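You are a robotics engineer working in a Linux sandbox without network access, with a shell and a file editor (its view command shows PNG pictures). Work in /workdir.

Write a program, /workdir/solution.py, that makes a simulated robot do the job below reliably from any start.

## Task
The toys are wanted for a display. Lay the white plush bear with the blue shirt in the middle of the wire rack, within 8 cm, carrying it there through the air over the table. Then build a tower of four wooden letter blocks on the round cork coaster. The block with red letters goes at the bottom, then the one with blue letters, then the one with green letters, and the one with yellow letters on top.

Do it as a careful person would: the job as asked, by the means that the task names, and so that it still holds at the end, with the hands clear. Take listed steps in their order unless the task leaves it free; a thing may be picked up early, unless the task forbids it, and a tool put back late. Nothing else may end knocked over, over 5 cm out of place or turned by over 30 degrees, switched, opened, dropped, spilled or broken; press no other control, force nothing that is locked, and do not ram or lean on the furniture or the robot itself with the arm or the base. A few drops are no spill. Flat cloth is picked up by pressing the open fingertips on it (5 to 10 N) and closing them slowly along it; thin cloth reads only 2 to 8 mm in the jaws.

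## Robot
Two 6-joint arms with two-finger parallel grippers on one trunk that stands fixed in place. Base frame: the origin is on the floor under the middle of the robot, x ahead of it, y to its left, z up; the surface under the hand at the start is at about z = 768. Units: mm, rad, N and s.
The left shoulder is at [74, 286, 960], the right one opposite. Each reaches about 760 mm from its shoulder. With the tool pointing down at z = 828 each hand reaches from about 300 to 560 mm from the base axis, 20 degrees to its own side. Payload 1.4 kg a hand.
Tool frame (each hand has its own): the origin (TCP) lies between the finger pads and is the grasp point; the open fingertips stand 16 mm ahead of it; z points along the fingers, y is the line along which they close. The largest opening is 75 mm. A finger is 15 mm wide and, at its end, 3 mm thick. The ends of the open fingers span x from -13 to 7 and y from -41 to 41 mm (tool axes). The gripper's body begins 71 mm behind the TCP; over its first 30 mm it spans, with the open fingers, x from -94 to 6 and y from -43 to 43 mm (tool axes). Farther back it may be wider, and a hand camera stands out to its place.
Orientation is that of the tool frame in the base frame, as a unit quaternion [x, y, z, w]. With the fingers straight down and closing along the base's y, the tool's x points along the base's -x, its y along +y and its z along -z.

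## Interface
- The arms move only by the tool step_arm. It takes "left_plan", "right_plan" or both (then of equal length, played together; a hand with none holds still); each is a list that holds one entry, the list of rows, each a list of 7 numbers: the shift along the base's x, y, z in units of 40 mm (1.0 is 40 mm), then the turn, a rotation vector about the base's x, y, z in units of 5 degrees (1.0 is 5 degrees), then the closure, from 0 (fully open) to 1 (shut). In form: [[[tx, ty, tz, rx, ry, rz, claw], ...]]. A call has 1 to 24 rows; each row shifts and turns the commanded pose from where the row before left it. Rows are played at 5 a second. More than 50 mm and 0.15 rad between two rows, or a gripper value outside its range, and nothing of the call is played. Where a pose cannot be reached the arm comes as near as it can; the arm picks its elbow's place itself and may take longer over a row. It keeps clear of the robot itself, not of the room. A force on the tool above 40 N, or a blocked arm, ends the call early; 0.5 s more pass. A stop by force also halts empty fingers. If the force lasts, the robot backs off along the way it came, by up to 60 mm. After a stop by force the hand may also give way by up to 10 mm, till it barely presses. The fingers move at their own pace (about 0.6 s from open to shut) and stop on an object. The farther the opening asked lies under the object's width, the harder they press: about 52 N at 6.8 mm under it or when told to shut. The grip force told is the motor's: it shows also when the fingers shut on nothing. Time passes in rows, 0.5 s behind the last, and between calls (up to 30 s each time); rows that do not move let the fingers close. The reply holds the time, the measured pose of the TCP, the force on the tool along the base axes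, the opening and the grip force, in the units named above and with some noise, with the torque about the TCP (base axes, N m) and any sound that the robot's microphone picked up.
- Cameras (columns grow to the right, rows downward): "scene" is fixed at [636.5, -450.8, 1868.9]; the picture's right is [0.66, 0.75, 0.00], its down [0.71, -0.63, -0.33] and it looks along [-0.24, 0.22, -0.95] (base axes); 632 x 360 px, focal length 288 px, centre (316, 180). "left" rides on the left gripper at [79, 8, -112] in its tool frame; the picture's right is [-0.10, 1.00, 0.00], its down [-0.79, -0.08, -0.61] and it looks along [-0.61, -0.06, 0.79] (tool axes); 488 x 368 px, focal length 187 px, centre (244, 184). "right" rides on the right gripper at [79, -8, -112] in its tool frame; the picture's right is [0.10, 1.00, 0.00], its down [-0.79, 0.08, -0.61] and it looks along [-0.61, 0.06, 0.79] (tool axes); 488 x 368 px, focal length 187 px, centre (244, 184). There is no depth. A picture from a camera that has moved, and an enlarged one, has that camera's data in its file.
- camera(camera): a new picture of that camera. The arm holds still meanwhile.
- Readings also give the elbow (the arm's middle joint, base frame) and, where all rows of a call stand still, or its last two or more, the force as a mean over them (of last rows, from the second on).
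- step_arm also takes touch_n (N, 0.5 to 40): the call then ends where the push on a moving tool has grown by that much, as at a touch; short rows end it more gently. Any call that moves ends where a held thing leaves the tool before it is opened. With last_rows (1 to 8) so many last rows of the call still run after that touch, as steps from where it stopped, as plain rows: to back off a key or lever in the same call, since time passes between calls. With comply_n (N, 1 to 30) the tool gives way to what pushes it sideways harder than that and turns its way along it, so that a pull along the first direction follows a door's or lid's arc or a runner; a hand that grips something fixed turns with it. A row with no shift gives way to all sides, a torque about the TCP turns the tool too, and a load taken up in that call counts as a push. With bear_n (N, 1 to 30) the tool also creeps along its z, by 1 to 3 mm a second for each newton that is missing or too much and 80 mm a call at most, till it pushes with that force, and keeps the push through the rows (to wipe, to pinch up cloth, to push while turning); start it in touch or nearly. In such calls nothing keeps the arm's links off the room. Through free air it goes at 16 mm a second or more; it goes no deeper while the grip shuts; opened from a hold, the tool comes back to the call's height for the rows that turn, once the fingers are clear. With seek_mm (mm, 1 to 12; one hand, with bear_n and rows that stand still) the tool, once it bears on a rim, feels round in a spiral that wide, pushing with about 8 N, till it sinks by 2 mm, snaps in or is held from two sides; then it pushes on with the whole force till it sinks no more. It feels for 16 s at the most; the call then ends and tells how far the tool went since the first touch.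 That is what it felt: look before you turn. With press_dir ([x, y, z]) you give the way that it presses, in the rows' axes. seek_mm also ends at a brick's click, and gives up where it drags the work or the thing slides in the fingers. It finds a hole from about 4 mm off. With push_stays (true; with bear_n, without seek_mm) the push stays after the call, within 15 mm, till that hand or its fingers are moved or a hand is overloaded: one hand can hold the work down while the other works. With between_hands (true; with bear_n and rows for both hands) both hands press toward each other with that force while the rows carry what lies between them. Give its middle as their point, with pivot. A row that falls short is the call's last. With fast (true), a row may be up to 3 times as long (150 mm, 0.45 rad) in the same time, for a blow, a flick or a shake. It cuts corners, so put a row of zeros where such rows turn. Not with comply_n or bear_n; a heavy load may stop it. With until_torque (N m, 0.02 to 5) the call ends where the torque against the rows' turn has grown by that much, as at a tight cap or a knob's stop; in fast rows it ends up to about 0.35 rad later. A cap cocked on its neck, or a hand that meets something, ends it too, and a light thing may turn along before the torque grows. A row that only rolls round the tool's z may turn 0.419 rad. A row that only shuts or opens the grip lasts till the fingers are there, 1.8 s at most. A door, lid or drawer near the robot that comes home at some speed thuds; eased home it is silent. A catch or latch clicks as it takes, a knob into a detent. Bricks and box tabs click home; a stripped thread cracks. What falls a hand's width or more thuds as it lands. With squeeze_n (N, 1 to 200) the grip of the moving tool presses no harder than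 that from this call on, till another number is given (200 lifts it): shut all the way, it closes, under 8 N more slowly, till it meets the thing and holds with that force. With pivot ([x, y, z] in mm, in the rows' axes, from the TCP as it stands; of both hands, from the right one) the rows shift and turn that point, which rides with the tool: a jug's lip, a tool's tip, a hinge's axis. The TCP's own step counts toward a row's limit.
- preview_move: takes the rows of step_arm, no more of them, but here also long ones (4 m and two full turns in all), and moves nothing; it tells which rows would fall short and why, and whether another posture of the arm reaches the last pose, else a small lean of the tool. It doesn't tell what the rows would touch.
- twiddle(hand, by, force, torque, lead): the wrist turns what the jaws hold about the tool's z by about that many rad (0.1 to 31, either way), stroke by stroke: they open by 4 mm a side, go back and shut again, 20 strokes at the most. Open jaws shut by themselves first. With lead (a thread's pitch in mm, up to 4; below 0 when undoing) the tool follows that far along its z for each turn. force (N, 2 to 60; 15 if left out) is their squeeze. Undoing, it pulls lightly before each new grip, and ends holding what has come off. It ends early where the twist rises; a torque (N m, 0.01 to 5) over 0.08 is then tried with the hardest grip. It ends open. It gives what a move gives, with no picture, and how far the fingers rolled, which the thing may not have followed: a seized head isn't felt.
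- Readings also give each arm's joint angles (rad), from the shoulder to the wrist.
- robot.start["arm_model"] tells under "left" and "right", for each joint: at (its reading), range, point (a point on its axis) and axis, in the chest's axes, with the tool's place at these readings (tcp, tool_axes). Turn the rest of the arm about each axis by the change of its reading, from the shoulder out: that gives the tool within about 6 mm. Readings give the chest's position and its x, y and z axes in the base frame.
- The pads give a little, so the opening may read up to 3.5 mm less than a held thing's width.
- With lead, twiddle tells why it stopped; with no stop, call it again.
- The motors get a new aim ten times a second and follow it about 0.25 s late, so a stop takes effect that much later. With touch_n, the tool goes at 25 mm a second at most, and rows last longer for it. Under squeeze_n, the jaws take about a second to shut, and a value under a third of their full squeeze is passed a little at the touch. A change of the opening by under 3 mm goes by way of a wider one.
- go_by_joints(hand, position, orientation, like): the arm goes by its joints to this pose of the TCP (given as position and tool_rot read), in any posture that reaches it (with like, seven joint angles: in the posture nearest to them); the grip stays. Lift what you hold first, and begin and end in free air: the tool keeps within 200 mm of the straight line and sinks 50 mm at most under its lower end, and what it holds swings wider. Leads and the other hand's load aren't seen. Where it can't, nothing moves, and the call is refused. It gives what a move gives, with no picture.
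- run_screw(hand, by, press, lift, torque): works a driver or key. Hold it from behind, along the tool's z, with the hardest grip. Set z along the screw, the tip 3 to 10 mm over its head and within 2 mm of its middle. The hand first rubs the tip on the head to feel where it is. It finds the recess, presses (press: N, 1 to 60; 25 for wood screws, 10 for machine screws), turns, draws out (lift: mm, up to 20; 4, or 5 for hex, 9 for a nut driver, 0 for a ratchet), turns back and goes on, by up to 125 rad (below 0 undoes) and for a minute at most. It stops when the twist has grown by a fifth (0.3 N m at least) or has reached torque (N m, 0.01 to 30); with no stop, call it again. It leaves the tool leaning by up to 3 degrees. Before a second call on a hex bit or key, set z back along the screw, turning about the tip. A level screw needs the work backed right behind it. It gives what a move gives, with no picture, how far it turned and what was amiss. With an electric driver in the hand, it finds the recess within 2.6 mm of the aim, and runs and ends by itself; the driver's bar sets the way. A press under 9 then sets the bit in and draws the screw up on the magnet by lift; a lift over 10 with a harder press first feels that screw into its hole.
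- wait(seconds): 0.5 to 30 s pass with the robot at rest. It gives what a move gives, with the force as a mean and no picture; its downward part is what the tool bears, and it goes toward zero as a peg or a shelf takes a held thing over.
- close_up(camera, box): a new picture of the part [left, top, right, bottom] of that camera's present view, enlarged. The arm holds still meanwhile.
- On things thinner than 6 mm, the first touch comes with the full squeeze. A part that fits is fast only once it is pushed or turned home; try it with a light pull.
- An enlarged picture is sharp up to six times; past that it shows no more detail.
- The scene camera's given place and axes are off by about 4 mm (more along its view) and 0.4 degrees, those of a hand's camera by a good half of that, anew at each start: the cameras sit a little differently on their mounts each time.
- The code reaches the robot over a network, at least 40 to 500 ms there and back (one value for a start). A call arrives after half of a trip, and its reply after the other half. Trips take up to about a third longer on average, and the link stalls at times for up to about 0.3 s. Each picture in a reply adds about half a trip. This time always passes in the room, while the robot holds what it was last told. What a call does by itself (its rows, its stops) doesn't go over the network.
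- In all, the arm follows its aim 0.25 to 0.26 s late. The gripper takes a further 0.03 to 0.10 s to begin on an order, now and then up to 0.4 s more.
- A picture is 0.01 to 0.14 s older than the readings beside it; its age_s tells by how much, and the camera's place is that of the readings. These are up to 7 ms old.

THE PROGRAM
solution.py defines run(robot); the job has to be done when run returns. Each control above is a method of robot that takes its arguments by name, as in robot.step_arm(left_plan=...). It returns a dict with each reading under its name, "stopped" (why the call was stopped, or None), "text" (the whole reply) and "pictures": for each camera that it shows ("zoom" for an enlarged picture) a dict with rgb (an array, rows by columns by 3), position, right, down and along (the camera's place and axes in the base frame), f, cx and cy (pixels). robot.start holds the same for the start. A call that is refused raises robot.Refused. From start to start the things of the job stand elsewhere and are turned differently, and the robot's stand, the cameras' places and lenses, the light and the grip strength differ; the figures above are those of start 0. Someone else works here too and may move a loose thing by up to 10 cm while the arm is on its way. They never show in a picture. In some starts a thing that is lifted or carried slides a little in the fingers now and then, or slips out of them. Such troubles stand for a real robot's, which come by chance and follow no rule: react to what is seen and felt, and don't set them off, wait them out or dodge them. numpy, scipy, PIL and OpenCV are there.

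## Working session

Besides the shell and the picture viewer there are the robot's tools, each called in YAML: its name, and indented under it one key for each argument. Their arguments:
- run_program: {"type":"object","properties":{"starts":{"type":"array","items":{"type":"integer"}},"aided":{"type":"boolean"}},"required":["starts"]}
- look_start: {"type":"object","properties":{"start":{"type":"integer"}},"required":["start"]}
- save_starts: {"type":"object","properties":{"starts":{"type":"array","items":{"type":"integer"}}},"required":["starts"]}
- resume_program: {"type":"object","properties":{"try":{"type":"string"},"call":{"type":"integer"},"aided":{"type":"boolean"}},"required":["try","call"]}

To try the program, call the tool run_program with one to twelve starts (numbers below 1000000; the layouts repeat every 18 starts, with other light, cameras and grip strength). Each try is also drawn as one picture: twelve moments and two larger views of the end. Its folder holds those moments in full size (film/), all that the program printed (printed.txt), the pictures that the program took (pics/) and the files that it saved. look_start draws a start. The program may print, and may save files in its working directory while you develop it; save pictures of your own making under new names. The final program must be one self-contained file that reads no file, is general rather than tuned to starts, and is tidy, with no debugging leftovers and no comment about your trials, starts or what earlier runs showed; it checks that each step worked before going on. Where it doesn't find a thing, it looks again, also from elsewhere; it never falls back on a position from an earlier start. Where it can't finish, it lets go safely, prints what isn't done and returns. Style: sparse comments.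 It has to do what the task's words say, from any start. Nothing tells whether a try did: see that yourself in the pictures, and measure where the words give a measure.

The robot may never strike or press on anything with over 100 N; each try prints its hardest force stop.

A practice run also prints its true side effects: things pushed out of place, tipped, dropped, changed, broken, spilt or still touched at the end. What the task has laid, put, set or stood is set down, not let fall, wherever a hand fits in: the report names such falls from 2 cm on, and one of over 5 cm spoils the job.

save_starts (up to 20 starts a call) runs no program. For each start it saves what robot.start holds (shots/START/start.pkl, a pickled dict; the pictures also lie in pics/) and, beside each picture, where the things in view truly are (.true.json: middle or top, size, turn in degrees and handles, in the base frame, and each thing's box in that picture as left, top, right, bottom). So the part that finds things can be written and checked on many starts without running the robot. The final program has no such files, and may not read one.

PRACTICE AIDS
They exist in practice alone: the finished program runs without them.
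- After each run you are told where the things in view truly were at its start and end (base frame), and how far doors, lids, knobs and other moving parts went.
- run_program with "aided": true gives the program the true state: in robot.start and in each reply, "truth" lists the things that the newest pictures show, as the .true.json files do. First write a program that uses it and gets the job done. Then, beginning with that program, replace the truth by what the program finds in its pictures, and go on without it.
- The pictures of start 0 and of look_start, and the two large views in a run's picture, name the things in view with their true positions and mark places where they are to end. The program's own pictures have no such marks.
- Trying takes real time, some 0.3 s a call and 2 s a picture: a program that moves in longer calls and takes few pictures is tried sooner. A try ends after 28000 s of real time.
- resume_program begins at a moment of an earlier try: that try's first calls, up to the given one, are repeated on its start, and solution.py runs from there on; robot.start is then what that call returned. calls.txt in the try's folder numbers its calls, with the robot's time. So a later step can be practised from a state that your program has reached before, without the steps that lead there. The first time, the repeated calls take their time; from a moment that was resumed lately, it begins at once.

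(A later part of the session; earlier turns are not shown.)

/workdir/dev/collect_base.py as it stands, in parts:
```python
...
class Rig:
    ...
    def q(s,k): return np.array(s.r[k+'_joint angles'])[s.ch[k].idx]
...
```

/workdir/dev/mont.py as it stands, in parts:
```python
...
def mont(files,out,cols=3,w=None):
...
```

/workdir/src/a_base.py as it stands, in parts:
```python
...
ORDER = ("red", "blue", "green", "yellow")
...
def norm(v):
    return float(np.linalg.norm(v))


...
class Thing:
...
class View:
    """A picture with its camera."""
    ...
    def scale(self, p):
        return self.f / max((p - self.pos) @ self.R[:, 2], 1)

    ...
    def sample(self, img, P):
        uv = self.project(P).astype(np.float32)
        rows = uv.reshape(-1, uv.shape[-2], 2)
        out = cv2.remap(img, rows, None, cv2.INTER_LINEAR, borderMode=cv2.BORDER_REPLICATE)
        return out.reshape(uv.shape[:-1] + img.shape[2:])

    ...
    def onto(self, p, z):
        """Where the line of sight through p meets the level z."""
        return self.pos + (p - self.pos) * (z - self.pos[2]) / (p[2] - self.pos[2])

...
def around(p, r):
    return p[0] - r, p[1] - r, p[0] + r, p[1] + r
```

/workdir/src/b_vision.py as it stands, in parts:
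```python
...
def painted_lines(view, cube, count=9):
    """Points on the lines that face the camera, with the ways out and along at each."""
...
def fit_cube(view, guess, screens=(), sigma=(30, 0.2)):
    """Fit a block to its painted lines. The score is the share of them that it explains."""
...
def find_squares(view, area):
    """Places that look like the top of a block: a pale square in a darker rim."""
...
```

```bash
cd /workdir && cat src/b_vision.py
```

```text
# ---------------------------------------------------------------- seeing

def filtered(img, kernel):
    return cv2.filter2D(img.astype(np.float32), -1, kernel.astype(np.float32), borderType=cv2.BORDER_CONSTANT)


def blurred(img, sigma):
    return cv2.GaussianBlur(img, (0, 0), sigma)


def kernel_axes(reach, res, yaw=0.0):
    n = int(reach / res) + 1
    y, x = np.mgrid[-n:n + 1, -n:n + 1] * res
    return x * np.cos(yaw) + y * np.sin(yaw), y * np.cos(yaw) - x * np.sin(yaw)


def unit_sum(mask):
    return mask / mask.sum()


def best_pixel(score):
    return np.unravel_index(score.argmax(), score.shape)


def solve_pose(view, thing, prior, sigma, X, X_along, X_seen, weight, span):
    """Shift and turn a thing so that its edge points X fall on the edges seen at X_seen."""
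    tangent = view.project(X_along) - view.project(X)
    normal = tangent[:, ::-1] * [-1, 1] / np.linalg.norm(tangent, axis=1)[:, None] / view.scale(thing.p)
    seen, local = view.project(X_seen), (X - thing.p) @ thing.R
    p, R, stiffness = thing.p, thing.R, np.repeat(sigma, 3) ** -2.0
    for i in range(5):
        Y = p + local @ R.T
        c = (Y - view.pos) @ view.R
        error = ((seen - view.project(Y)) * normal).sum(1)
        G = (np.c_[normal, -(normal * c[:, :2]).sum(1) / c[:, 2]] * view.f / c[:, 2:]) @ view.R.T
        J = np.c_[G, np.cross(Y - p, G)]
        w = weight / (1 + (error / max(span * 0.6 * 0.75 ** i, 0.2)) ** 2) ** 2 / (0.3 * span) ** 2
        pull = stiffness * np.r_[prior.p - p, logr(prior.R @ R.T)]
        step = np.linalg.solve(J.T @ (J * w[:, None]) + np.diag(stiffness), J.T @ (w * error) + pull)
        p, R = p + step[:3], rotv(step[3:]) @ R
    return Thing(p, R, colour=thing.colour), np.abs(error)


# For each of a cube's 24 painted lines: its face's normal, the way out from the face's middle, its own way.
LINES = np.array([(a * np.eye(3)[i], b * np.eye(3)[j], np.eye(3)[3 - i - j])
                  for i in range(3) for j in range(3) if i != j for a in (1, -1) for b in (1, -1)])


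def painted_lines(view, cube, count=9):
    """Points on the lines that face the camera, with the ways out and along at each."""
    normal, out, along = (LINES @ cube.R.T).transpose(1, 0, 2)
    ray = view.pos - cube.p - HALF * normal
    facing = (ray * normal).sum(1) > 0.2 * np.linalg.norm(ray, axis=1)
    normal, out, along = (np.repeat(v[facing], count, 0) for v in (normal, out, along))
    t = np.tile(np.linspace(-10, 10, count), facing.sum())[:, None]
    return cube.p + HALF * normal + FRAME * out + t * along, out, along


def in_sight(view, X, screens):
    """Which points are in the picture and not behind one of the screening cubes."""
    free = view.shows(X, 4)
    for cube in screens:
        start, ray = (view.pos - cube.p) @ cube.R, (X - view.pos) @ cube.R + 1e-9
        a, b = (-HALF - 1 - start) / ray, (HALF + 1 - start) / ray
        enter, leave = np.minimum(a, b).max(-1), np.maximum(a, b).min(-1)
        free &= ~((enter < leave) & (enter < 0.98))
    return free


def paint_colour(view, cube, screens=()):
    X, out, _ = painted_lines(view, cube)
    free = in_sight(view, X, screens)
    if free.sum() < 6:
        return None
    paint = np.median((view.sample(view.log, X) - view.sample(view.log, X - 2.6 * out))[free], 0)
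    likeness = {c: paint @ PAINT[c] / norm(PAINT[c]) / max(norm(paint), 1e-6) for c in ORDER}
    colour = max(likeness, key=likeness.get)
    return colour if likeness[colour] > 0.93 and norm(paint) > 0.15 else None


def fit_cube(view, guess, screens=(), sigma=(30, 0.2)):
    """Fit a block to its painted lines. The score is the share of them that it explains."""
    ink = view.log @ np.float32(INK[guess.colour])
    cube, step = guess, 0.1
    for span in (3.0, 2.2, 1.5, 0.8, 0.6):
        X, out, along = painted_lines(view, cube)
        free = in_sight(view, X, screens)
        if free.sum() < 18:
            return None
        X, out, along, n = X[free], out[free], along[free], round(span / step)
        across = X[:, None] + np.arange(-n - 25, n + 26)[:, None] * step * out[:, None]
        profile = np.median([view.sample(ink, across + e * along[:, None]) for e in (-0.9, 0, 0.9)], 0)
        width = max(0.35 if span < 1 else 0.5, 0.5 / view.scale(cube.p))
        slope = gaussian_filter1d(profile, width / step, order=1, mode="nearest") / step
        line = np.sqrt(np.maximum(-slope[:, 15:16 + 2 * n], 0) * np.maximum(slope[:, 35:36 + 2 * n], 0))
        peak, strength = line.argmax(1), line.max(1)
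        ok = (peak > 0) & (peak < 2 * n) & (strength > 0.03)
        if ok.sum() < 14:
            return None
        seen = X + (peak[:, None] - n) * step * out
        cube, error = solve_pose(view, cube, guess, sigma, X[ok], (X + along)[ok], seen[ok],
                                 np.minimum(strength[ok] / 0.2, 1), span)
    cube.score = (error < 0.3).sum() / len(X)
    return cube if cube.score > 0.55 and paint_colour(view, cube, screens) == guess.colour else None


def seek_cube(view, guess, shifts, turns, screens=(), sigma=(30, 0.2)):
    """Try a block at all these shifts and turns from the guess, and fit the likeliest."""
    ink = blurred(view.log @ np.float32(INK[guess.colour]), 0.45 * view.scale(guess.p))
    tries = []
    for turn in turns:
        R = rotv(turn) @ guess.R
        X, out, _ = painted_lines(view, Thing(guess.p, R), 3)
        for part in np.array_split(shifts, len(shifts) // 8000 + 1):
            P = X + part[:, None]
            line = view.sample(ink, P)
            depth = np.minimum(view.sample(ink, P - 2.4 * out), view.sample(ink, P + 2.2 * out) + 0.1) - line
            score = (np.clip(depth, -0.1, 0.3) * in_sight(view, P, screens)).sum(1)
            tries += [Thing(guess.p + part[i], R, score[i], guess.colour) for i in np.argsort(-score)[:4]]
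    fits = []
    for start in sorted(tries, key=lambda t: -t.score)[:6]:
        cube = fit_cube(view, start, screens, sigma)
        if cube:
            fits.append(cube)
            if cube.score > 0.85:
                break
    return max(fits, key=lambda c: c.score, default=None)


def seek_standing(view, guess, reach, screens=()):
    ray = (guess.p - view.pos) / norm(guess.p - view.pos)
    a = np.cross(ray, view.R[:, 0])
    a /= norm(a)
    steps = np.arange(-reach, reach + 1, 1.6)
    shifts = grid(steps, steps, (-9, 0, 9)) @ np.array([a, np.cross(ray, a), ray])
    return seek_cube(view, guess, shifts, [t * UP for t in (-0.1, 0, 0.1)], screens)


def find_squares(view, area):
    """Places that look like the top of a block: a pale square in a darker rim."""
    res = 1.25
    log, P = view.from_above(area, TABLE + SIDE, res)
    pale = log.min(2)
    best, yaws = np.zeros(pale.shape, np.float32), np.zeros(pale.shape)
    for half in (12.4, 13.5, 14.7):
        for yaw in np.radians(np.arange(0, 90, 9)):
            sides = []
            for k in range(4):
                u, v = kernel_axes(22, res, yaw + k * np.pi / 2)
                inner, rim = (unit_sum((abs(v) < 0.8 * half) * np.exp(-((u - r) / 1.1) ** 2))
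                              for r in (half - 1.5, half + 1.0))
                sides.append(filtered(pale, inner - rim))
            score = np.min(sides, 0)
            yaws[score > best] = yaw
            best = np.maximum(best, score)
    best[~view.shows(P, 12 * view.scale(P.mean((0, 1))))] = 0
    peaks = np.nonzero((best == maximum_filter(best, 21)) & (best > 0.09))
    found = [Thing(p - HALF * UP, rotz(yaw), s) for p, yaw, s in zip(P[peaks], yaws[peaks], best[peaks])]
    return sorted(found, key=lambda t: -t.score)[:7]


def identify(view, square):
    """The block whose top this square is, at the height that its size tells."""
    fits = []
    for rise in (0, 50, 100):
        top = view.onto(square.p + HALF * UP, TABLE + SIDE + rise)
        for colour in ORDER:
            guess = Thing(top - HALF * UP, square.R, colour=colour)
            fits.append(fit_cube(view, guess, sigma=(60, 0.1)))
        best = max(filter(None, fits), key=lambda c: c.score, default=None)
        if best and best.score > 0.8:
            break
    return best


def find_coaster(view, area):
    res = 1.0
    log, P = view.from_above(area, TABLE + COASTER_H, res)
    grey = log.mean(2)
    grain = np.abs(blurred(grey, 0.8) - blurred(grey, 2.5))
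    grain = cv2.medianBlur(np.clip(grain * 2000, 0, 255).astype(np.uint8), 9) / 2000
    warm = blurred(log[..., 0] - log[..., 2], 2) > 0.2
    cork = (np.clip((grain - 0.008) / 0.012, 0, 1) * warm * view.shows(P))[::2, ::2]
    r = np.hypot(*kernel_axes(COASTER_R + 16, 2 * res))
    score = filtered(cork, unit_sum((r > 22) & (r < COASTER_R - 2)) - unit_sum((r > COASTER_R + 4) & (r < COASTER_R + 16)))
    i = best_pixel(score)
    return Thing(P[::2, ::2][i], np.eye(3), score[i]) if score[i] > 0.3 else None


def fit_coaster(view, guess, screens=()):
    """Fit the rim, where the cork's grain ends."""
    grey = view.log.mean(2)
    coaster, step = guess, 0.4
    angles = np.linspace(0, 2 * np.pi, 60, endpoint=False)[:, None] + np.linspace(-0.1, 0.1, 15)
    for span in (8.0, 5.0, 3.0, 2.0):
        out = np.stack([np.cos(angles), np.sin(angles), 0 * angles], -1) @ coaster.R.T
        X = coaster.p + COASTER_R * out
        X -= COASTER_H * coaster.R[:, 2] * (((view.pos - X) * out).sum(-1, keepdims=True) > 0)
        n = round(span / step)
        arcs = view.sample(grey, X[:, :, None] + np.arange(-n - 10, n + 11)[:, None] * step * out[:, :, None])
        grain = np.log(np.abs(np.diff(arcs, axis=1)).mean(1) + 0.008)
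        edge = -gaussian_filter1d(grain, 1.2 / step, order=1, mode="nearest")[:, 10:-10] / step
        X, out, peak = X[:, 7], out[:, 7], edge.argmax(1)
        ok = (peak > 0) & (peak < 2 * n) & (edge.max(1) > 0.12) & in_sight(view, X, screens)
        if ok.sum() < 20:
            return None
        seen = X + (peak[:, None] - n) * step * out
        coaster, error = solve_pose(view, coaster, guess, (20, 0.03), X[ok], (X + np.cross(UP, out))[ok], seen[ok],
                                    np.ones(ok.sum()), span)
    coaster.score = (error < 1).sum() / len(X)
    return coaster if coaster.score > 0.35 else None


def find_rack(view, area):
    """Match the eight wires of the rack's floor."""
    res = 2.0
    log, P = view.from_above(area, TABLE + RACK_FLOOR, res)
    wire = sum(np.abs(c - cv2.medianBlur(c, 5)) + np.abs(c - blurred(c, 3))
               for c in (log.mean(2), log[..., 2] - log[..., 0]))
    wire = np.minimum(wire / 0.25, 1) * view.shows(P, 3)
    best = None
    for yaw in np.radians(np.arange(0, 180, 2)):
        u, v = kernel_axes(200, res, yaw)
        sets = []
        for across, along, wires, length in ((u, v, RACK_WIRES[0], 135), (v, u, RACK_WIRES[1], 150)):
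            off = np.min([abs(across - w) for w in wires], 0) + 99 * (abs(along) > length)
            sets.append(filtered(wire, unit_sum(off < 3) - unit_sum((off > 7) & (off < 13))))
        score = np.minimum(*sets)
        i = best_pixel(score)
        if best is None or score[i] > best.score:
            best = Thing(P[i], rotz(yaw), score[i])
    return best if best.score > 0.13 else None


def find_bear(view, area, floor=TABLE):
    """The bear's neck, with x toward its feet."""
    res = 2.0
    log, P = view.from_above(area, floor + NECK_Z + 8, res)
    shown = view.shows(P)
    warmth = log[..., 0] - log[..., 2]
    blue = cv2.medianBlur(((warmth < -0.45) & shown).astype(np.uint8), 3)
    fur = (abs(warmth) < 0.35) & (log.min(2) > np.log(70)) & (log.max(2) < np.log(255)) & shown
    best = None
    for yaw in np.radians(np.arange(0, 360, 6)):
        u, v = kernel_axes(95, res, yaw)
        shirt = (u > 2) & (u < 48) & (abs(v) < 29)
        arms = np.hypot(u - 29, abs(v) - 46) < 15
        head = np.hypot(u + 36, v)
        legs = (u > 58) & (u < 84) & (abs(v) < 25)
        beside = (head > 44) & (head < 52) & (u < -12) & (u > -55)
        dressed = filtered(blue, unit_sum(shirt) + 0.4 * unit_sum(arms) - unit_sum(head < 35) - 0.5 * unit_sum(legs))
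        furry = filtered(fur, unit_sum(head < 37) + 0.4 * unit_sum(legs) - 0.4 * unit_sum(beside))
        score = dressed + 0.6 * furry - 9 * (dressed < 0.5)
        i = best_pixel(score)
        if best is None or score[i] > best.score:
            best = Thing(at_height(P[i], floor + NECK_Z), rotz(yaw), score[i])
    return best if best.score > 1.0 else None
```

```bash
cd /workdir && cat dev/kin.py dev/collect_base.py dev/c4.py dev/data.py dev/load.py dev/t7.py dev/mont.py
```

```text
import numpy as np
from scipy.spatial.transform import Rotation as Rot
def rotv(v):
    v=np.asarray(v,float); a=np.linalg.norm(v)
    if a<1e-12: return np.eye(3)
    k=v/a; K=np.array([[0,-k[2],k[1]],[k[2],0,-k[0]],[-k[1],k[0],0]])
    return np.eye(3)+np.sin(a)*K+(1-np.cos(a))*K@K
class Chain:
    def __init__(s,start,side):
        m=start['arm_model'][side]
        C=np.array(start['chest axes']).T; c=np.array(start['chest position'])
        s.idx=[i for i in range(7) if np.linalg.norm(m['axis'][i])>0.5]
        s.at=np.array(m['at'])[s.idx]; s.rng=np.array(m['range'])[s.idx]
        s.pt=np.array(m['point'])[s.idx]@C.T+c; s.ax=np.array(m['axis'])[s.idx]@C.T
        s.ax/=np.linalg.norm(s.ax,axis=1)[:,None]
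        s.tcp=C@np.array(m['tcp'])+c; s.R0=Rot.from_matrix(C@np.array(m['tool_axes']).T).as_matrix()
    def fk(s,q):
        R=np.eye(3); t=np.zeros(3); P=[];A=[]
        for i in range(6):
            p=R@s.pt[i]+t; a=R@s.ax[i]; P.append(p);A.append(a)
            Q=rotv(a*(q[i]-s.at[i])); R=Q@R; t=Q@(t-p)+p
        return R@s.tcp+t,R@s.R0,np.array(P),np.array(A)
    def ik(s,p,R,q0=None):
        q=(s.at if q0 is None else q0).copy()
        for it in range(60):
            x,Q,P,A=s.fk(q)
            e=np.r_[p-x,200*Rot.from_matrix(R@Q.T).as_rotvec()]
            if np.linalg.norm(e)<0.05: break
            J=np.vstack([np.cross(A,x-P).T,200*A.T])
            d=np.linalg.solve(J.T@J+100*np.eye(6),J.T@e)
            d*=min(1,0.4/np.abs(d).max())
            q=np.clip(q+d,s.rng[:,0],s.rng[:,1])
        return q,np.linalg.norm(e)
def pose(yaw,tilt=0):
    return rotv([0,0,np.radians(yaw)])@rotv([0,-np.radians(tilt),0])@np.diag([-1.,1,-1])
import pickle,time
np.set_printoptions(precision=2,suppress=True,linewidth=150)
def logr(R): return Rot.from_matrix(R).as_rotvec()
class Rig:
    def __init__(s,robot):
        s.robot=robot; s.r=robot.start; s.log=[]
        s.ch={k:Chain(robot.start,k) for k in ('left','right')}
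        s.cmd={k:s.pose(k) for k in s.ch}; s.claw={k:0. for k in s.ch}
        s.truth=robot.start.get('truth')
    def pose(s,k): return np.array(s.r[k+'_position']),Rot.from_quat(s.r[k+'_tool_rot']).as_matrix()
    def q(s,k): return np.array(s.r[k+'_joint angles'])[s.ch[k].idx]
    def play(s,paths,**kw):
        n=max(len(p) for p in paths.values())
        for a in range(0,n,24):
            plans={}
            for k,path in paths.items():
                rows=[]
                for i in range(a,min(n,a+24)):
                    p,R=path[min(i,len(path)-1)]; p0,R0=s.cmd[k]
                    rows.append([float(v) for v in [*((p-p0)/40),*(np.degrees(logr(R@R0.T))/5),s.claw[k]]]); s.cmd[k]=(p,R)
                plans[k+'_plan']=[rows]
            s.r=s.robot.step_arm(**plans,**kw)
            if s.r['stopped']:
                print('STOP',s.r['stopped'])
                for k in paths: s.cmd[k]=s.pose(k)
                return False
        return True
    def jpath(s,k,p,R):
        c=s.ch[k]; q0,_=c.ik(*s.cmd[k],s.q(k)); q1,e=c.ik(p,R,q0)
        if e>2: print('unreachable',p,e)
        P=[c.fk(q0+(q1-q0)*t)[:2] for t in np.linspace(0,1,11)]
        n=max(1,int(np.ceil(10*max(max(np.linalg.norm(a[0]-b[0])/40,np.linalg.norm(logr(a[1]@b[1].T))/0.12) for a,b in zip(P,P[1:])))))
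        return [c.fk(q0+(q1-q0)*t)[:2] for t in np.linspace(0,1,n+1)[1:]]
    def lpath(s,k,p,R,step=25):
        p0,R0=s.cmd[k]; w=logr(R@R0.T)
        n=max(1,int(np.ceil(max(np.linalg.norm(p-p0)/step,np.linalg.norm(w)/0.1))))
        return [(p0+(p-p0)*t,rotv(w*t)@R0) for t in np.linspace(0,1,n+1)[1:]]
    def go(s,k,p,R): return s.play({k:s.jpath(k,np.array(p,float),R)})
    def line(s,k,p,R,step=25,**kw): return s.play({k:s.lpath(k,np.array(p,float),R,step)},**kw)
    def park(s,ks=('left','right')):
        s.play({k:s.jpath(k,np.array([70.,sg*520,1000]),pose(sg*88,5)) for k,sg in (('left',1),('right',-1)) if k in ks})
    def pic(s,cam,tag,box=None):
        a=s.robot.camera(camera=cam) if box is None else s.robot.close_up(camera=cam,box=[float(b) for b in box])
        p=a['pictures'][cam if box is None else 'zoom']
        s.log.append(dict(tag=tag,cam=cam,pic=p,truth=a.get('truth'),r={k:v for k,v in s.r.items() if k not in('pictures','text','truth')},cmd=dict(s.cmd)))
        if box is None: s.last=p
        return p
    def zoom(s,cam,tag,P,half):
        p=s.last; d=np.array(P)-p['position']; z=d@p['along']
        u,v=p['cx']+p['f']*(d@p['right'])/z,p['cy']+p['f']*(d@p['down'])/z
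        H,W=p['rgb'].shape[:2]; h=min(H/2,max(half*p['f']/z,H/12)); w=h*W/H
        u=np.clip(u,w,W-w); v=np.clip(v,h,H-h)
        return s.pic(cam,tag,[u-w,v-h,u+w,v+h])
    def save(s): pickle.dump(s.log,open('log.pkl','wb'))
def scan(robot,whole,area,res):
    P=np.c_[grid(np.arange(area[0],area[2]+1,20),np.arange(area[1],area[3]+1,20))]; P=np.c_[P,np.full(len(P),TABLE+20)]
    uv=whole.project(P[whole.shows(P)])
    k=float(np.clip(res/whole.scale(P.mean(0)),1,6))
    tile=whole.size/k
    lo,hi=np.maximum(uv.min(0),0),np.minimum(uv.max(0)+1,whole.size)
    n=np.ceil((hi-lo)/tile).astype(int)
    c=(whole.c-lo)*k
    size=tuple(int(x) for x in (hi-lo)*k)
    def warp(v,**kw):
        s=whole.f*k/v.f
        return cv2.warpAffine(v.rgb,np.array([[s,0,c[0]-s*v.c[0]],[0,s,c[1]-s*v.c[1]]]),size,**kw)
    rgb=warp(whole,flags=cv2.INTER_CUBIC); cnt=0
    for corner in grid(*(np.linspace(lo[i],max(lo[i],hi[i]-tile[i]),n[i]) for i in range(2))):
        corner=np.minimum(corner,whole.size-tile)
        if ((uv>corner)&(uv<corner+tile)).all(1).sum()<4: continue
        a=robot.close_up(camera='scene',box=[float(x) for x in (*corner,*(corner+tile))]); cnt+=1
        warp(View(a['pictures']['zoom']),dst=rgb,flags=cv2.INTER_NEAREST,borderMode=cv2.BORDER_TRANSPARENT)
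    print(k,cnt)
    return dict(position=whole.pos,right=whole.R[:,0],down=whole.R[:,1],along=whole.R[:,2],f=whole.f*k,cx=c[0]+.5,cy=c[1]+.5,rgb=rgb)
def run(robot):
    g=Rig(robot); g.park()
    w=View(g.pic('scene','full'))
    T=robot.start['truth']+g.log[-1]['truth']
    g.log.append(dict(tag='blocks',pic=scan(robot,w,(130,-420,670,400),1.1),truth=T))
    g.log.append(dict(tag='rack',pic=scan(robot,w,(130,-900,770,-240),0.7),truth=T))
    g.save()
import pickle,glob,json,numpy as np
def scenes():
    for d in sorted(glob.glob('/workdir/runs/00[67]_start*'),key=lambda s:int(s.split('start')[1])):
        L=pickle.load(open(d+'/log.pkl','rb')); s=int(d.split('start')[1])
        T={}
        for t in L[-1]['truth']:
            p=t.get('top',t.get('centre'))
            if t['name'] in('wire rack','coaster') and 'top' not in t: continue
            T[(t['name'],tuple(p))]=dict(t,p=np.array(p))
        yield s,L[0]['pic'],L[1]['pic'],L[2]['pic'],list(T.values())
import sys,glob,time,pickle
sys.path[:0]=['/workdir/dev']
from mont import mont
from data import *
for f in sorted(glob.glob('/workdir/src/*.py')): exec(compile(open(f).read(),f,'exec'))
np.set_printoptions(precision=1,suppress=True,linewidth=200)
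exec(open('dev/load.py').read())
A=(130,-420,670,400)
for s,w,b,r,T in scenes():
    v=View(b); tr=lambda n:[t for t in T if t['name']==n]
    t0=time.time(); sq=find_squares(v,A); t1=time.time()
    o=f'{s} '
    for q in sq:
        t=min(tr('letter block'),key=lambda t:norm(t['p']-q.p)); d=norm(t['p']-q.p)
        c=identify(v,q)
        o+=f"[{q.score:.2f} {'%.0f'%d if d<25 else 'FALSE'} "+(f"{c.colour[0]} {c.score:.2f} z{c.p[2]-785:.0f}] " if c else '-] ')
    t2=time.time(); co=find_coaster(v,A); cf=fit_coaster(v,co); t3=time.time(); be=find_bear(v,A); t4=time.time(); ra=find_rack(View(r),(130,-900,770,-240)); t5=time.time()
    print(o); print('    coaster %.2f'%co.score,co.p-tr('coaster')[0]['p'],cf and (round(cf.score,2),cf.p-co.p),'bear %.2f'%be.score,be.p-tr('plush toy')[0]['p'],round(np.degrees(be.yaw)),'rack %.2f'%ra.score,ra.p-tr('wire rack')[0]['p'],round(wrap(np.degrees(ra.yaw)-tr('wire rack')[0]['yaw'],180)))
print(np.diff([t0,t1,t2,t3,t4,t5]))
import sys,cv2,numpy as np,glob,os
def mont(files,out,cols=3,w=None):
    ims=[cv2.imread(f) if isinstance(f,str) else f[:,:,::-1].copy() for f in files]
    if w: ims=[cv2.resize(i,(w,int(i.shape[0]*w/i.shape[1])),interpolation=cv2.INTER_AREA if w<i.shape[1] else cv2.INTER_CUBIC) for i in ims]
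    W=max(i.shape[1] for i in ims);H=max(i.shape[0] for i in ims)
    rows=(len(ims)+cols-1)//cols
    M=np.zeros((rows*H,cols*W,3),np.uint8)
    for k,i in enumerate(ims):
        if isinstance(files[k],str): cv2.putText(i,os.path.basename(files[k])[:-4],(3,14),0,0.45,(0,255,255),1)
        M[k//cols*H:k//cols*H+i.shape[0],k%cols*W:k%cols*W+i.shape[1]]=i
    cv2.imwrite(out,M)
if __name__=='__main__':
    mont(sys.argv[4:],sys.argv[1],int(sys.argv[2]),int(sys.argv[3]))
```

View /workdir/start0/pics/000_scene.png

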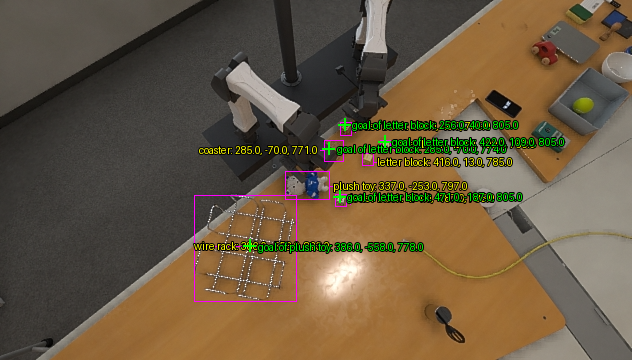

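```bash
cd /workdir && cat > dev/t8.py <<'E'
exec(open('dev/load.py').read())
ims=[]
for s in (0,2,3,13):
    L=pickle.load(open(f'runs/003_start{s}/log.pkl','rb'))
    print(s,[ (e['tag'],e['cam']) for e in L])
    for e in L:
        if e['tag']=='block': ims.append(e['pic']['rgb'])
mont(ims,'tmp/m.png',4,400)
E
python3 dev/t8.py; cat dev/c2.py; cat dev/c3.py
```

```text
0 [('full', 'scene'), ('tile', 'scene'), ('tile', 'scene'), ('tile', 'scene'), ('tile', 'scene'), ('tile', 'scene'), ('tile', 'scene'), ('bear', 'scene'), ('block', 'scene'), ('block', 'scene'), ('block', 'scene'), ('block', 'scene'), ('rack', 'scene'), ('letter block 150 full', 'left'), ('letter block 150 zoom', 'left'), ('letter block 80 full', 'left'), ('letter block 80 zoom', 'left'), ('letter block 35 full', 'left'), ('letter block 35 zoom', 'left'), ('letter block 150 full', 'left'), ('letter block 150 zoom', 'left'), ('letter block 80 full', 'left'), ('letter block 80 zoom', 'left'), ('letter block 35 full', 'left'), ('letter block 35 zoom', 'left'), ('letter block 150 full', 'left'), ('letter block 150 zoom', 'left'), ('letter block 80 full', 'left'), ('letter block 80 zoom', 'left'), ('letter block 35 full', 'left'), ('letter block 35 zoom', 'left'), ('plush toy 150 full', 'right'), ('plush toy 150 zoom', 'right'), ('plush toy 90 full', 'right'), ('plush toy 90 zoom', 'right'), ('letter block 150 full', 'right'), ('letter block 150 zoom', 'right'), ('letter block 80 full', 'right'), ('letter block 80 zoom', 'right'), ('letter block 35 full', 'right'), ('letter block 35 zoom', 'right')]
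2 [('full', 'scene'), ('tile', 'scene'), ('tile', 'scene'), ('tile', 'scene'), ('tile', 'scene'), ('tile', 'scene'), ('tile', 'scene'), ('bear', 'scene'), ('block', 'scene'), ('block', 'scene'), ('block', 'scene'), ('block', 'scene'), ('rack', 'scene'), ('letter block 150 full', 'left'), ('letter block 150 zoom', 'left'), ('letter block 80 full', 'left'), ('letter block 80 zoom', 'left'), ('letter block 35 full', 'left'), ('letter block 35 zoom', 'left'), ('letter block 150 full', 'left'), ('letter block 150 zoom', 'left'), ('letter block 80 full', 'left'), ('letter block 80 zoom', 'left'), ('letter block 35 full', 'left'), ('letter block 35 zoom', 'left'), ('letter block 150 full', 'left'), ('letter block 150 zoom', 'left'), ('letter block 80 full', 'left'), ('letter block 80 zoom', 'left'), ('letter block 35 full', 'left'), ('letter block 35 zoom', 'left'), ('plush toy 150 full', 'right'), ('plush toy 150 zoom', 'right'), ('plush toy 90 full', 'right'), ('plush toy 90 zoom', 'right'), ('letter block 150 full', 'right'), ('letter block 150 zoom', 'right'), ('letter block 80 full', 'right'), ('letter block 80 zoom', 'right'), ('letter block 35 full', 'right'), ('letter block 35 zoom', 'right')]
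3 [('full', 'scene'), ('tile', 'scene'), ('tile', 'scene'), ('tile', 'scene'), ('tile', 'scene'), ('tile', 'scene'), ('tile', 'scene'), ('bear', 'scene'), ('block', 'scene'), ('block', 'scene'), ('block', 'scene'), ('block', 'scene'), ('rack', 'scene'), ('letter block 150 full', 'left'), ('letter block 150 zoom', 'left'), ('letter block 80 full', 'left'), ('letter block 80 zoom', 'left'), ('letter block 35 full', 'left'), ('letter block 35 zoom', 'left'), ('plush toy 150 full', 'right'), ('plush toy 150 zoom', 'right'), ('plush toy 90 full', 'right'), ('plush toy 90 zoom', 'right'), ('letter block 150 full', 'right'), ('letter block 150 zoom', 'right'), ('letter block 80 full', 'right'), ('letter block 80 zoom', 'right'), ('letter block 35 full', 'right'), ('letter block 35 zoom', 'right'), ('letter block 150 full', 'right'), ('letter block 150 zoom', 'right'), ('letter block 80 full', 'right'), ('letter block 80 zoom', 'right'), ('letter block 35 full', 'right'), ('letter block 35 zoom', 'right'), ('letter block 150 full', 'right'), ('letter block 150 zoom', 'right'), ('letter block 80 full', 'right'), ('letter block 80 zoom', 'right'), ('letter block 35 full', 'right'), ('letter block 35 zoom', 'right')]
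13 [('full', 'scene'), ('tile', 'scene'), ('tile', 'scene'), ('tile', 'scene'), ('tile', 'scene'), ('tile', 'scene'), ('tile', 'scene'), ('bear', 'scene'), ('block', 'scene'), ('block', 'scene'), ('block', 'scene'), ('block', 'scene'), ('rack', 'scene'), ('letter block 150 full', 'left'), ('letter block 150 zoom', 'left'), ('letter block 80 full', 'left'), ('letter block 80 zoom', 'left'), ('letter block 35 full', 'left'), ('letter block 35 zoom', 'left'), ('plush toy 150 full', 'right'), ('plush toy 150 zoom', 'right'), ('plush toy 90 full', 'right'), ('plush toy 90 zoom', 'right'), ('letter block 150 full', 'right'), ('letter block 150 zoom', 'right'), ('letter block 80 full', 'right'), ('letter block 80 zoom', 'right'), ('letter block 35 full', 'right'), ('letter block 35 zoom', 'right'), ('letter block 150 full', 'right'), ('letter block 150 zoom', 'right'), ('letter block 80 full', 'right'), ('letter block 80 zoom', 'right'), ('letter block 35 full', 'right'), ('letter block 35 zoom', 'right'), ('letter block 150 full', 'right'), ('letter block 150 zoom', 'right'), ('letter block 80 full', 'right'), ('letter block 80 zoom', 'right'), ('letter block 35 full', 'right'), ('letter block 35 zoom', 'right')]
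def run(robot):
    g=Rig(robot)
    g.park(['left'])
    g.pic('scene','full')
    cam=g.last['position']
    k='right'
    p=np.array([560.,-200,1000])
    R=pose(0,90)
    for tag,Q in (('front',R),('side',rotv([np.pi/2,0,0])@R),('side2',rotv([-np.pi/2,0,0])@R)):
        g.go(k,p,Q); g.pic('scene','f'); g.zoom('scene',tag,p-Q[:,2]*100,170)
    g.go(k,p,R); g.claw[k]=0.55; g.line(k,p,R); g.pic('scene','f'); g.zoom('scene','front half',p-R[:,2]*100,170)
    g.save()
def run(robot):
    g=Rig(robot); k='right'
    g.park(['left'])
    T=[t for t in robot.start['truth'] if 'centre' in t]
    b=np.array([t for t in T if t['name']=='plush toy'][0]['centre'])
    rack=np.array([t for t in robot.start['truth'] if t['name']=='wire rack'][0]['top'])
    def rep(tag):
        p,R=g.pose(k); c=g.ch[k]
        print(tag,'p',p,'cmd-p',g.cmd[k][0]-p,'dq',1000*(c.ik(*g.cmd[k],g.q(k))[0]-c.ik(p,R,g.q(k))[0]),'F',g.r[k+'_force'],g.r[k+'_grip_width'],g.r[k+'_gripper_force'],g.r['stopped'])
    g.pic('scene','f')
    R=pose(49,5); n=b-6*np.array([0.656,0.755,0])
    g.go(k,n+[0,0,130],R); rep('hover'); g.pic(k,'h')
    g.line(k,n+[0,0,60],R); rep('hover'); g.pic(k,'h')
    g.line(k,n+[0,0,0],R,10,touch_n=15); rep('down'); g.pic(k,'h')
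    g.claw[k]=1; g.play({k:[g.cmd[k]]*5}); rep('shut'); g.pic(k,'h'); print(g.r['text'])
    g.line(k,n+[0,0,30],R,10); rep('up'); g.pic(k,'h')
    g.line(k,n+[0,0,170],pose(49,15),20); rep('up'); g.pic(k,'h'); g.zoom('scene','s',n+[0,0,150],150) if g.pic('scene','f') else 0
    print(g.log[-1]['truth'][0])
    d=rack[:2]-[60,-300]; az=np.degrees(np.arctan2(d[1],d[0]))
    g.go(k,rack+[0,0,190],pose(az,20)); rep('over'); g.pic(k,'h')
    g.line(k,rack+[0,0,70],pose(az,8),20); rep('low'); g.pic(k,'h')
    g.line(k,rack+[0,0,15],pose(az,8),4,touch_n=5); rep('touch'); g.pic(k,'h'); print(g.log[-1]['truth'][0])
    g.claw[k]=0; g.play({k:[g.cmd[k]]*5}); rep('open'); g.pic(k,'h'); print(g.log[-1]['truth'][0])
    g.line(k,rack+[0,0,190],pose(az,20),20); rep('up'); g.pic(k,'h')
    g.park([k]); g.pic('scene','f'); g.zoom('scene','s',rack,200);print(g.log[-1]['truth'][0])
    p=np.array([400.,-100,880]); R=pose(20,15)
    g.go(k,p+[0,0,60],R); rep('a')
    for d in [(0,0,-30),(0,0,-20),(0,0,-5),(0,0,-5),(10,0,0),(-10,0,0),(0,10,0),(0,-10,0),(0,0,10),(0,0,-10),(30,0,0),(-30,0,0),(0,30,0),(0,-30,0)]:
        g.line(k,g.cmd[k][0]+d,R); rep(str(d))
    g.save()
```

View /workdir/tmp/m.png

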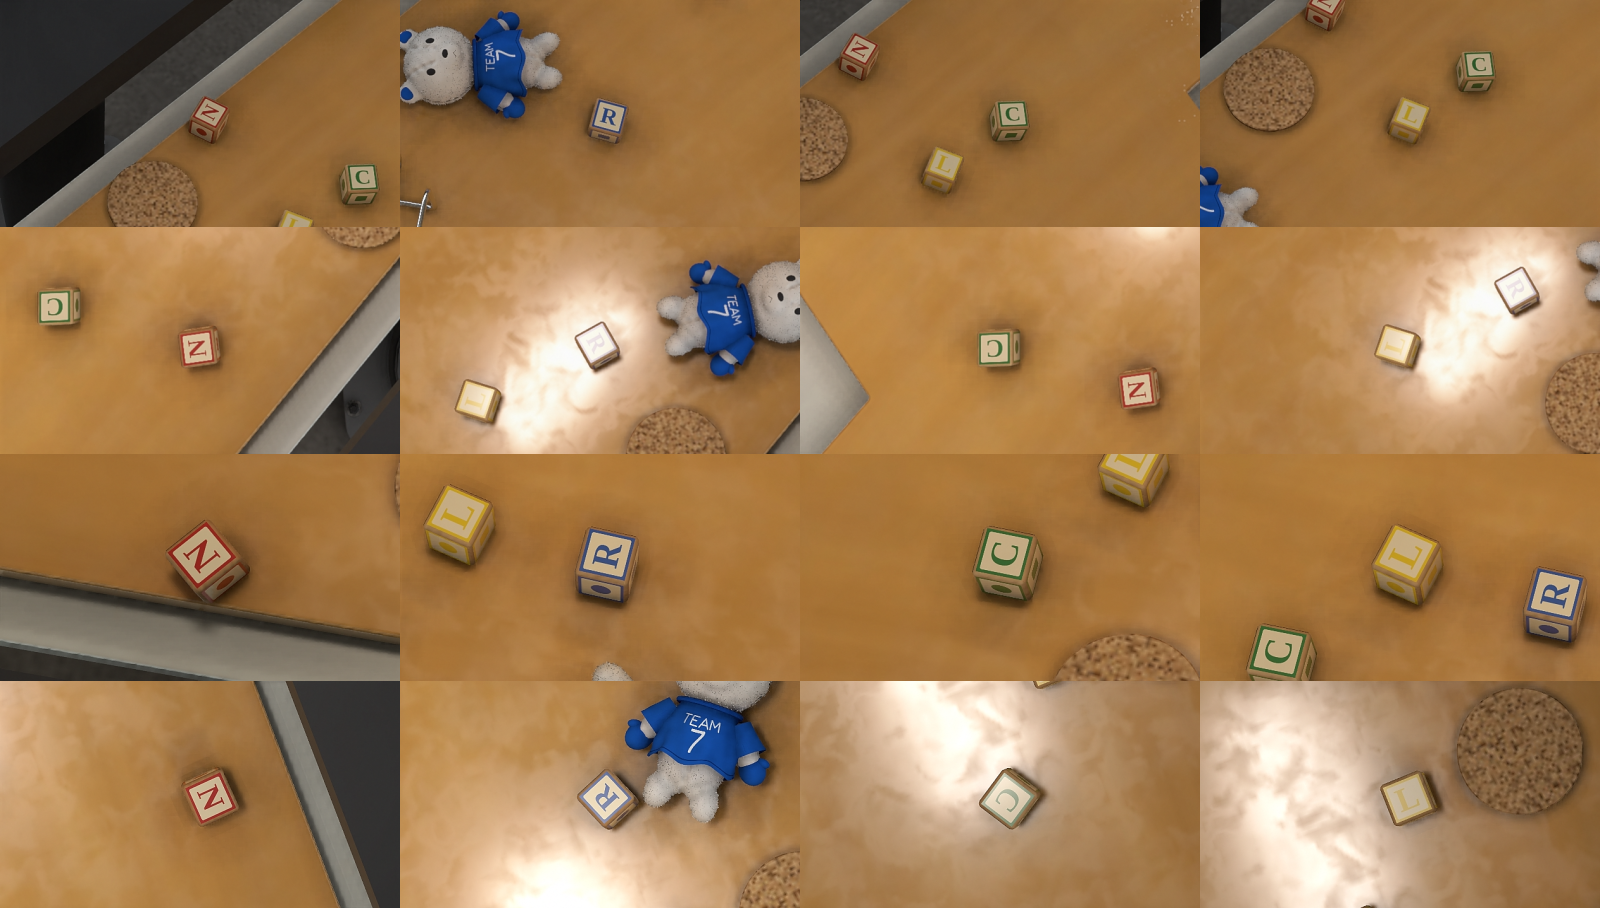

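```bash
cd /workdir && cat > dev/t8.py <<'E'
exec(open('dev/load.py').read())
for s in (0,2,3,13):
    L=pickle.load(open(f'runs/003_start{s}/log.pkl','rb'))
    for i,e in enumerate([e for e in L if e['tag']=='block']):
        v=View(e['pic']); c=v.pos+v.R@np.r_[(v.size/2-v.c)/v.f,1]; c=v.onto(c,785)
        t=min([t for t in e['truth'] if t['name']=='letter block' and 'centre' in t],key=lambda t:norm(np.array(t['centre'])-c))
        sq=find_squares(v,around(c,40)); q=sq[0]
        print(s,ORDER[i],'scale %.2f'%v.scale(c),'sq %.2f'%q.score,q.p-t['centre'],end=' | ')
        for col in ORDER:
            f=fit_cube(v,Thing(q.p,q.R,colour=col),sigma=(60,0.1))
            print(col[0],f and (round(f.score,2),round(f.p[2]-785)),end=' ')
        X,out,_=painted_lines(v,q)
        print(np.round(100*np.median((v.sample(v.log, X) - v.sample(v.log, X - 2.6 * out)),0)))
E
python3 dev/t8.py
```

```text
0 red scale 1.41 sq 0.53 [13.2  2.3  0. ] | r (np.float64(1.0), 9) b None g None y None [-26. -72. -82.]
0 blue scale 1.54 sq 0.34 [11.6  1.3  0. ] | r None b (np.float64(0.78), 8) g None y None [-31. -39. -28.]
0 green scale 1.44 sq 0.58 [13.   1.4  0. ] | r None b None g (np.float64(0.6), 8) y None [-34. -37. -62.]
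0 yellow scale 1.47 sq 0.45 [13.   1.2  0. ] | r None b None g None y (np.float64(0.86), 20) [ -4. -11. -58.]
2 red scale 1.65 sq 0.42 [-2.8  4.9  0. ] | r (np.float64(1.0), 10) b None g None y None [-29. -80. -89.]
2 blue scale 1.59 sq 0.55 [-1.7  4.9  0. ] | r (np.float64(1.0), 164) b None g None y None [ -5. -10.  -5.]
2 green scale 1.64 sq 0.34 [-3.   6.2  0. ] | r None b None g (np.float64(0.75), 6) y None [ -8. -11. -15.]
2 yellow scale 1.60 sq 0.45 [-3.1  4.9  0. ] | r None b None g None y (np.float64(1.0), 45) [ -2.  -6. -26.]
3 red scale 2.63 sq 0.71 [ 4.9 -4.   0. ] | r (np.float64(0.93), 2) b None g None y None [-25. -64. -83.]
3 blue scale 2.51 sq 0.37 [ 3.6 -4.   0. ] | r None b (np.float64(0.99), 4) g None y None [-33. -36. -14.]
3 green scale 2.53 sq 0.49 [ 3.7 -4.   0. ] | r None b None g (np.float64(0.79), 3) y None [-64. -49. -83.]
3 yellow scale 2.49 sq 0.50 [ 2.4 -4.1  0. ] | r None b None g None y (np.float64(0.93), 12) [ -4. -10. -41.]
13 red scale 2.06 sq 0.72 [-6.4  4.1  0. ] | r (np.float64(1.0), 0) b None g None y None [ -28. -110. -107.]
13 blue scale 2.01 sq 0.43 [-5.1  5.4  0. ] | r None b (np.float64(1.0), 3) g None y None [-54. -46. -14.]
13 green scale 2.05 sq 0.54 [-30.1 -23.3   0. ] | r None b None g None y None [-1. -2. -2.]
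13 yellow scale 2.03 sq 0.49 [-5.1  5.3  0. ] | r None b None g None y (np.float64(1.0), 44) [ -1.  -7. -32.]
```

```bash
cd /workdir && cat > dev/t9.py <<'E'
exec(open('dev/load.py').read())
L=pickle.load(open('runs/005_start0/log.pkl','rb'))
print([(e['tag'],e['cam']) for e in L])
mont([e['pic']['rgb'] for e in L if e['tag']!='f'],'tmp/m.png',4,420)
L=pickle.load(open('runs/003_start3/log.pkl','rb'))
for e in L:
    if 'full' in e['tag']: print(e['tag'],e['cam'],e['r']['t'],np.round(e['r'][e['cam']+'_position']) if e['cam']!='scene' else '',[t['centre'] for t in e['truth'] if t['name']=='letter block' and 'centre' in t])
E
python3 dev/t9.py; cat runs/005_start0/printed.txt | cut -c1-260 | head -30
```

```text
[('f', 'scene'), ('h', 'right'), ('h', 'right'), ('h', 'right'), ('h', 'right'), ('h', 'right'), ('h', 'right'), ('f', 'scene'), ('s', 'scene'), ('h', 'right'), ('h', 'right'), ('h', 'right'), ('h', 'right'), ('h', 'right'), ('f', 'scene'), ('s', 'scene')]
full scene 5.5  [[257.0, 33.0, 785.0], [481.0, -187.0, 785.0], [414.0, -25.0, 785.0], [492.0, -90.0, 785.0]]
letter block 150 full left 13.6 [255.  37. 946.] [[257.0, 33.0, 785.0], [481.0, -187.0, 785.0], [414.0, -25.0, 785.0], [492.0, -90.0, 785.0]]
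letter block 80 full left 15.4 [258.  32. 879.] [[257.0, 33.0, 785.0], [481.0, -187.0, 785.0], [414.0, -25.0, 785.0], [492.0, -90.0, 785.0]]
letter block 35 full left 16.9 [257.  30. 835.] [[257.0, 33.0, 785.0], [481.0, -187.0, 785.0], [414.0, -25.0, 785.0], [492.0, -90.0, 785.0]]
plush toy 150 full right 27.7 [ 336. -251.  958.] [[257.0, 33.0, 785.0], [481.0, -187.0, 785.0], [414.0, -25.0, 785.0], [492.0, -90.0, 785.0]]
plush toy 90 full right 29.4 [ 340. -252.  900.] [[257.0, 33.0, 785.0], [481.0, -187.0, 785.0], [414.0, -25.0, 785.0], [492.0, -90.0, 785.0]]
letter block 150 full right 32.9 [ 470. -187.  947.] [[257.0, 33.0, 785.0], [481.0, -187.0, 785.0], [414.0, -25.0, 785.0], [492.0, -90.0, 785.0]]
letter block 80 full right 34.6 [ 476. -186.  883.] [[257.0, 33.0, 785.0], [481.0, -187.0, 785.0], [414.0, -25.0, 785.0], [492.0, -90.0, 785.0]]
letter block 35 full right 36.2 [ 479. -185.  837.] [[257.0, 33.0, 785.0], [541.0, -207.0, 785.0], [414.0, -25.0, 785.0], [492.0, -90.0, 785.0]]
letter block 150 full right 40.0 [393. -27. 938.] [[257.0, 33.0, 785.0], [543.0, -208.0, 785.0], [414.0, -25.0, 785.0], [492.0, -90.0, 785.0]]
letter block 80 full right 41.8 [404. -24. 882.] [[257.0, 33.0, 785.0], [543.0, -208.0, 785.0], [414.0, -25.0, 785.0], [492.0, -90.0, 785.0]]
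letter block 35 full right 43.4 [411. -21. 838.] [[257.0, 33.0, 785.0], [543.0, -208.0, 785.0], [414.0, -25.0, 785.0], [492.0, -90.0, 785.0]]
letter block 150 full right 46.8 [447. -75. 932.] [[257.0, 33.0, 785.0], [543.0, -208.0, 785.0], [414.0, -25.0, 785.0], [492.0, -90.0, 785.0]]
letter block 80 full right 48.5 [469. -81. 876.] [[257.0, 33.0, 785.0], [543.0, -208.0, 785.0], [414.0, -25.0, 785.0], [492.0, -90.0, 785.0]]
letter block 35 full right 50.1 [483. -86. 837.] [[257.0, 33.0, 785.0], [543.0, -208.0, 785.0], [414.0, -25.0, 785.0], [492.0, -90.0, 785.0]]
hover p [ 334.2 -258.3  929.6] cmd-p [-1.14  0.78 -2.6 ] dq [ 0.13  5.34  4.63 -1.79 -6.82 -4.66] F [3.4, 0.4, 2.1] 74.9 0.0 None
hover p [ 334.3 -258.9  860.4] cmd-p [-1.24  1.37 -3.4 ] dq [ 1.27 13.51 -1.04  0.03 -7.69 -0.97] F [0.5, 0.2, 1.7] 74.9 0.0 None
down p [ 335.  -258.1  800.9] cmd-p [-1.94  0.57 -3.9 ] dq [-0.4  11.18  4.42 -7.38 -6.65 -0.79] F [-0.3, 0.5, 2.1] 74.9 0.0 None
shut p [ 333.3 -257.3  799.4] cmd-p [-0.24 -0.23 -2.4 ] dq [-1.41  7.95  1.28 -6.12 -1.7  -1.88] F [1.5, 0.3, 2.9] 10.7 46.4 None
t: 14.7
left_position: [68.8, 522.1, 998.5]
left_tool_rot: [-0.695, 0.717, 0.032, 0.03]
left_force: [-0.8, 2.3, 0.3]
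left_mean force: [0.35, 2.62, 1.13]
left_ft_torque: [0.01, 0.03, 0.05]
left_grip_width: 74.8
left_gripper_force: 0.1
left_joint angles: [-1.529, -0.099, 0.0, 1.834, 1.319, 1.576, 0.009]
left_elbow: [59.5, 293.7, 1223.7]
right_position: [333.3, -257.3, 799.4]
right_tool_rot: [-0.414, 0.909, 0.017, 0.041]
right_force: [1.5, 0.3, 2.9]
right_mean force: [-0.07, -0.17, 2.4]
right_ft_torque: [0.01, 0.0, -0.02]
right_grip_width: 10.7
right_gripper_force: 46.4
right_joint angles: [0.22, 0.326, 0.0, 2.208, 0.532, 1.522, -0.634]
right_elbow: [161.9, -275.8, 1207.7]
right joints allow a turn about the tool's z of: [2.793, -1.396]
chest position: [0.0, 0.0, 959.9]
chest axes: [[1.0, 0.0, 0.0], [0.0, 1.0, 0.0], [0.0, 0.0, 1.0]]
up p [ 330.5 -258.7  823.8] cmd-p [2.56 1.17 3.2 ] dq [ 0.65 -8.16 -6.08  3.08 -2.56 -0.3 ] F [-1.0, 0.3, -2.3] 10.5 44.2 None
up p [ 330.2 -257.6  963.1] cmd-p [2.86 0.07 3.9 ] dq [ -6.37  -2.89 -12.03   1.97  -9.76  -7.97] F [-0.4, 0.5, -3.0] 10.5 44.3 None
{'name': 'plush toy', 'centre': [334.0, -252.0, 954.0], 'corners': [[404.0, -191.0, 964.0], [361.0, -163.0, 948.0], [265.0, -283.0, 946.0], [329.0, -329.0, 958.0]], 'top_z': 995.0}
over p [ 381.8 -555.5  968. ] cmd-p [ 4.2 -2.5 -0. ] dq [  1.93  10.75 -13.59  -6.37   2.82   7.53] F [-3.2, 2.3, -1.9] 10.2 43.2 None
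```

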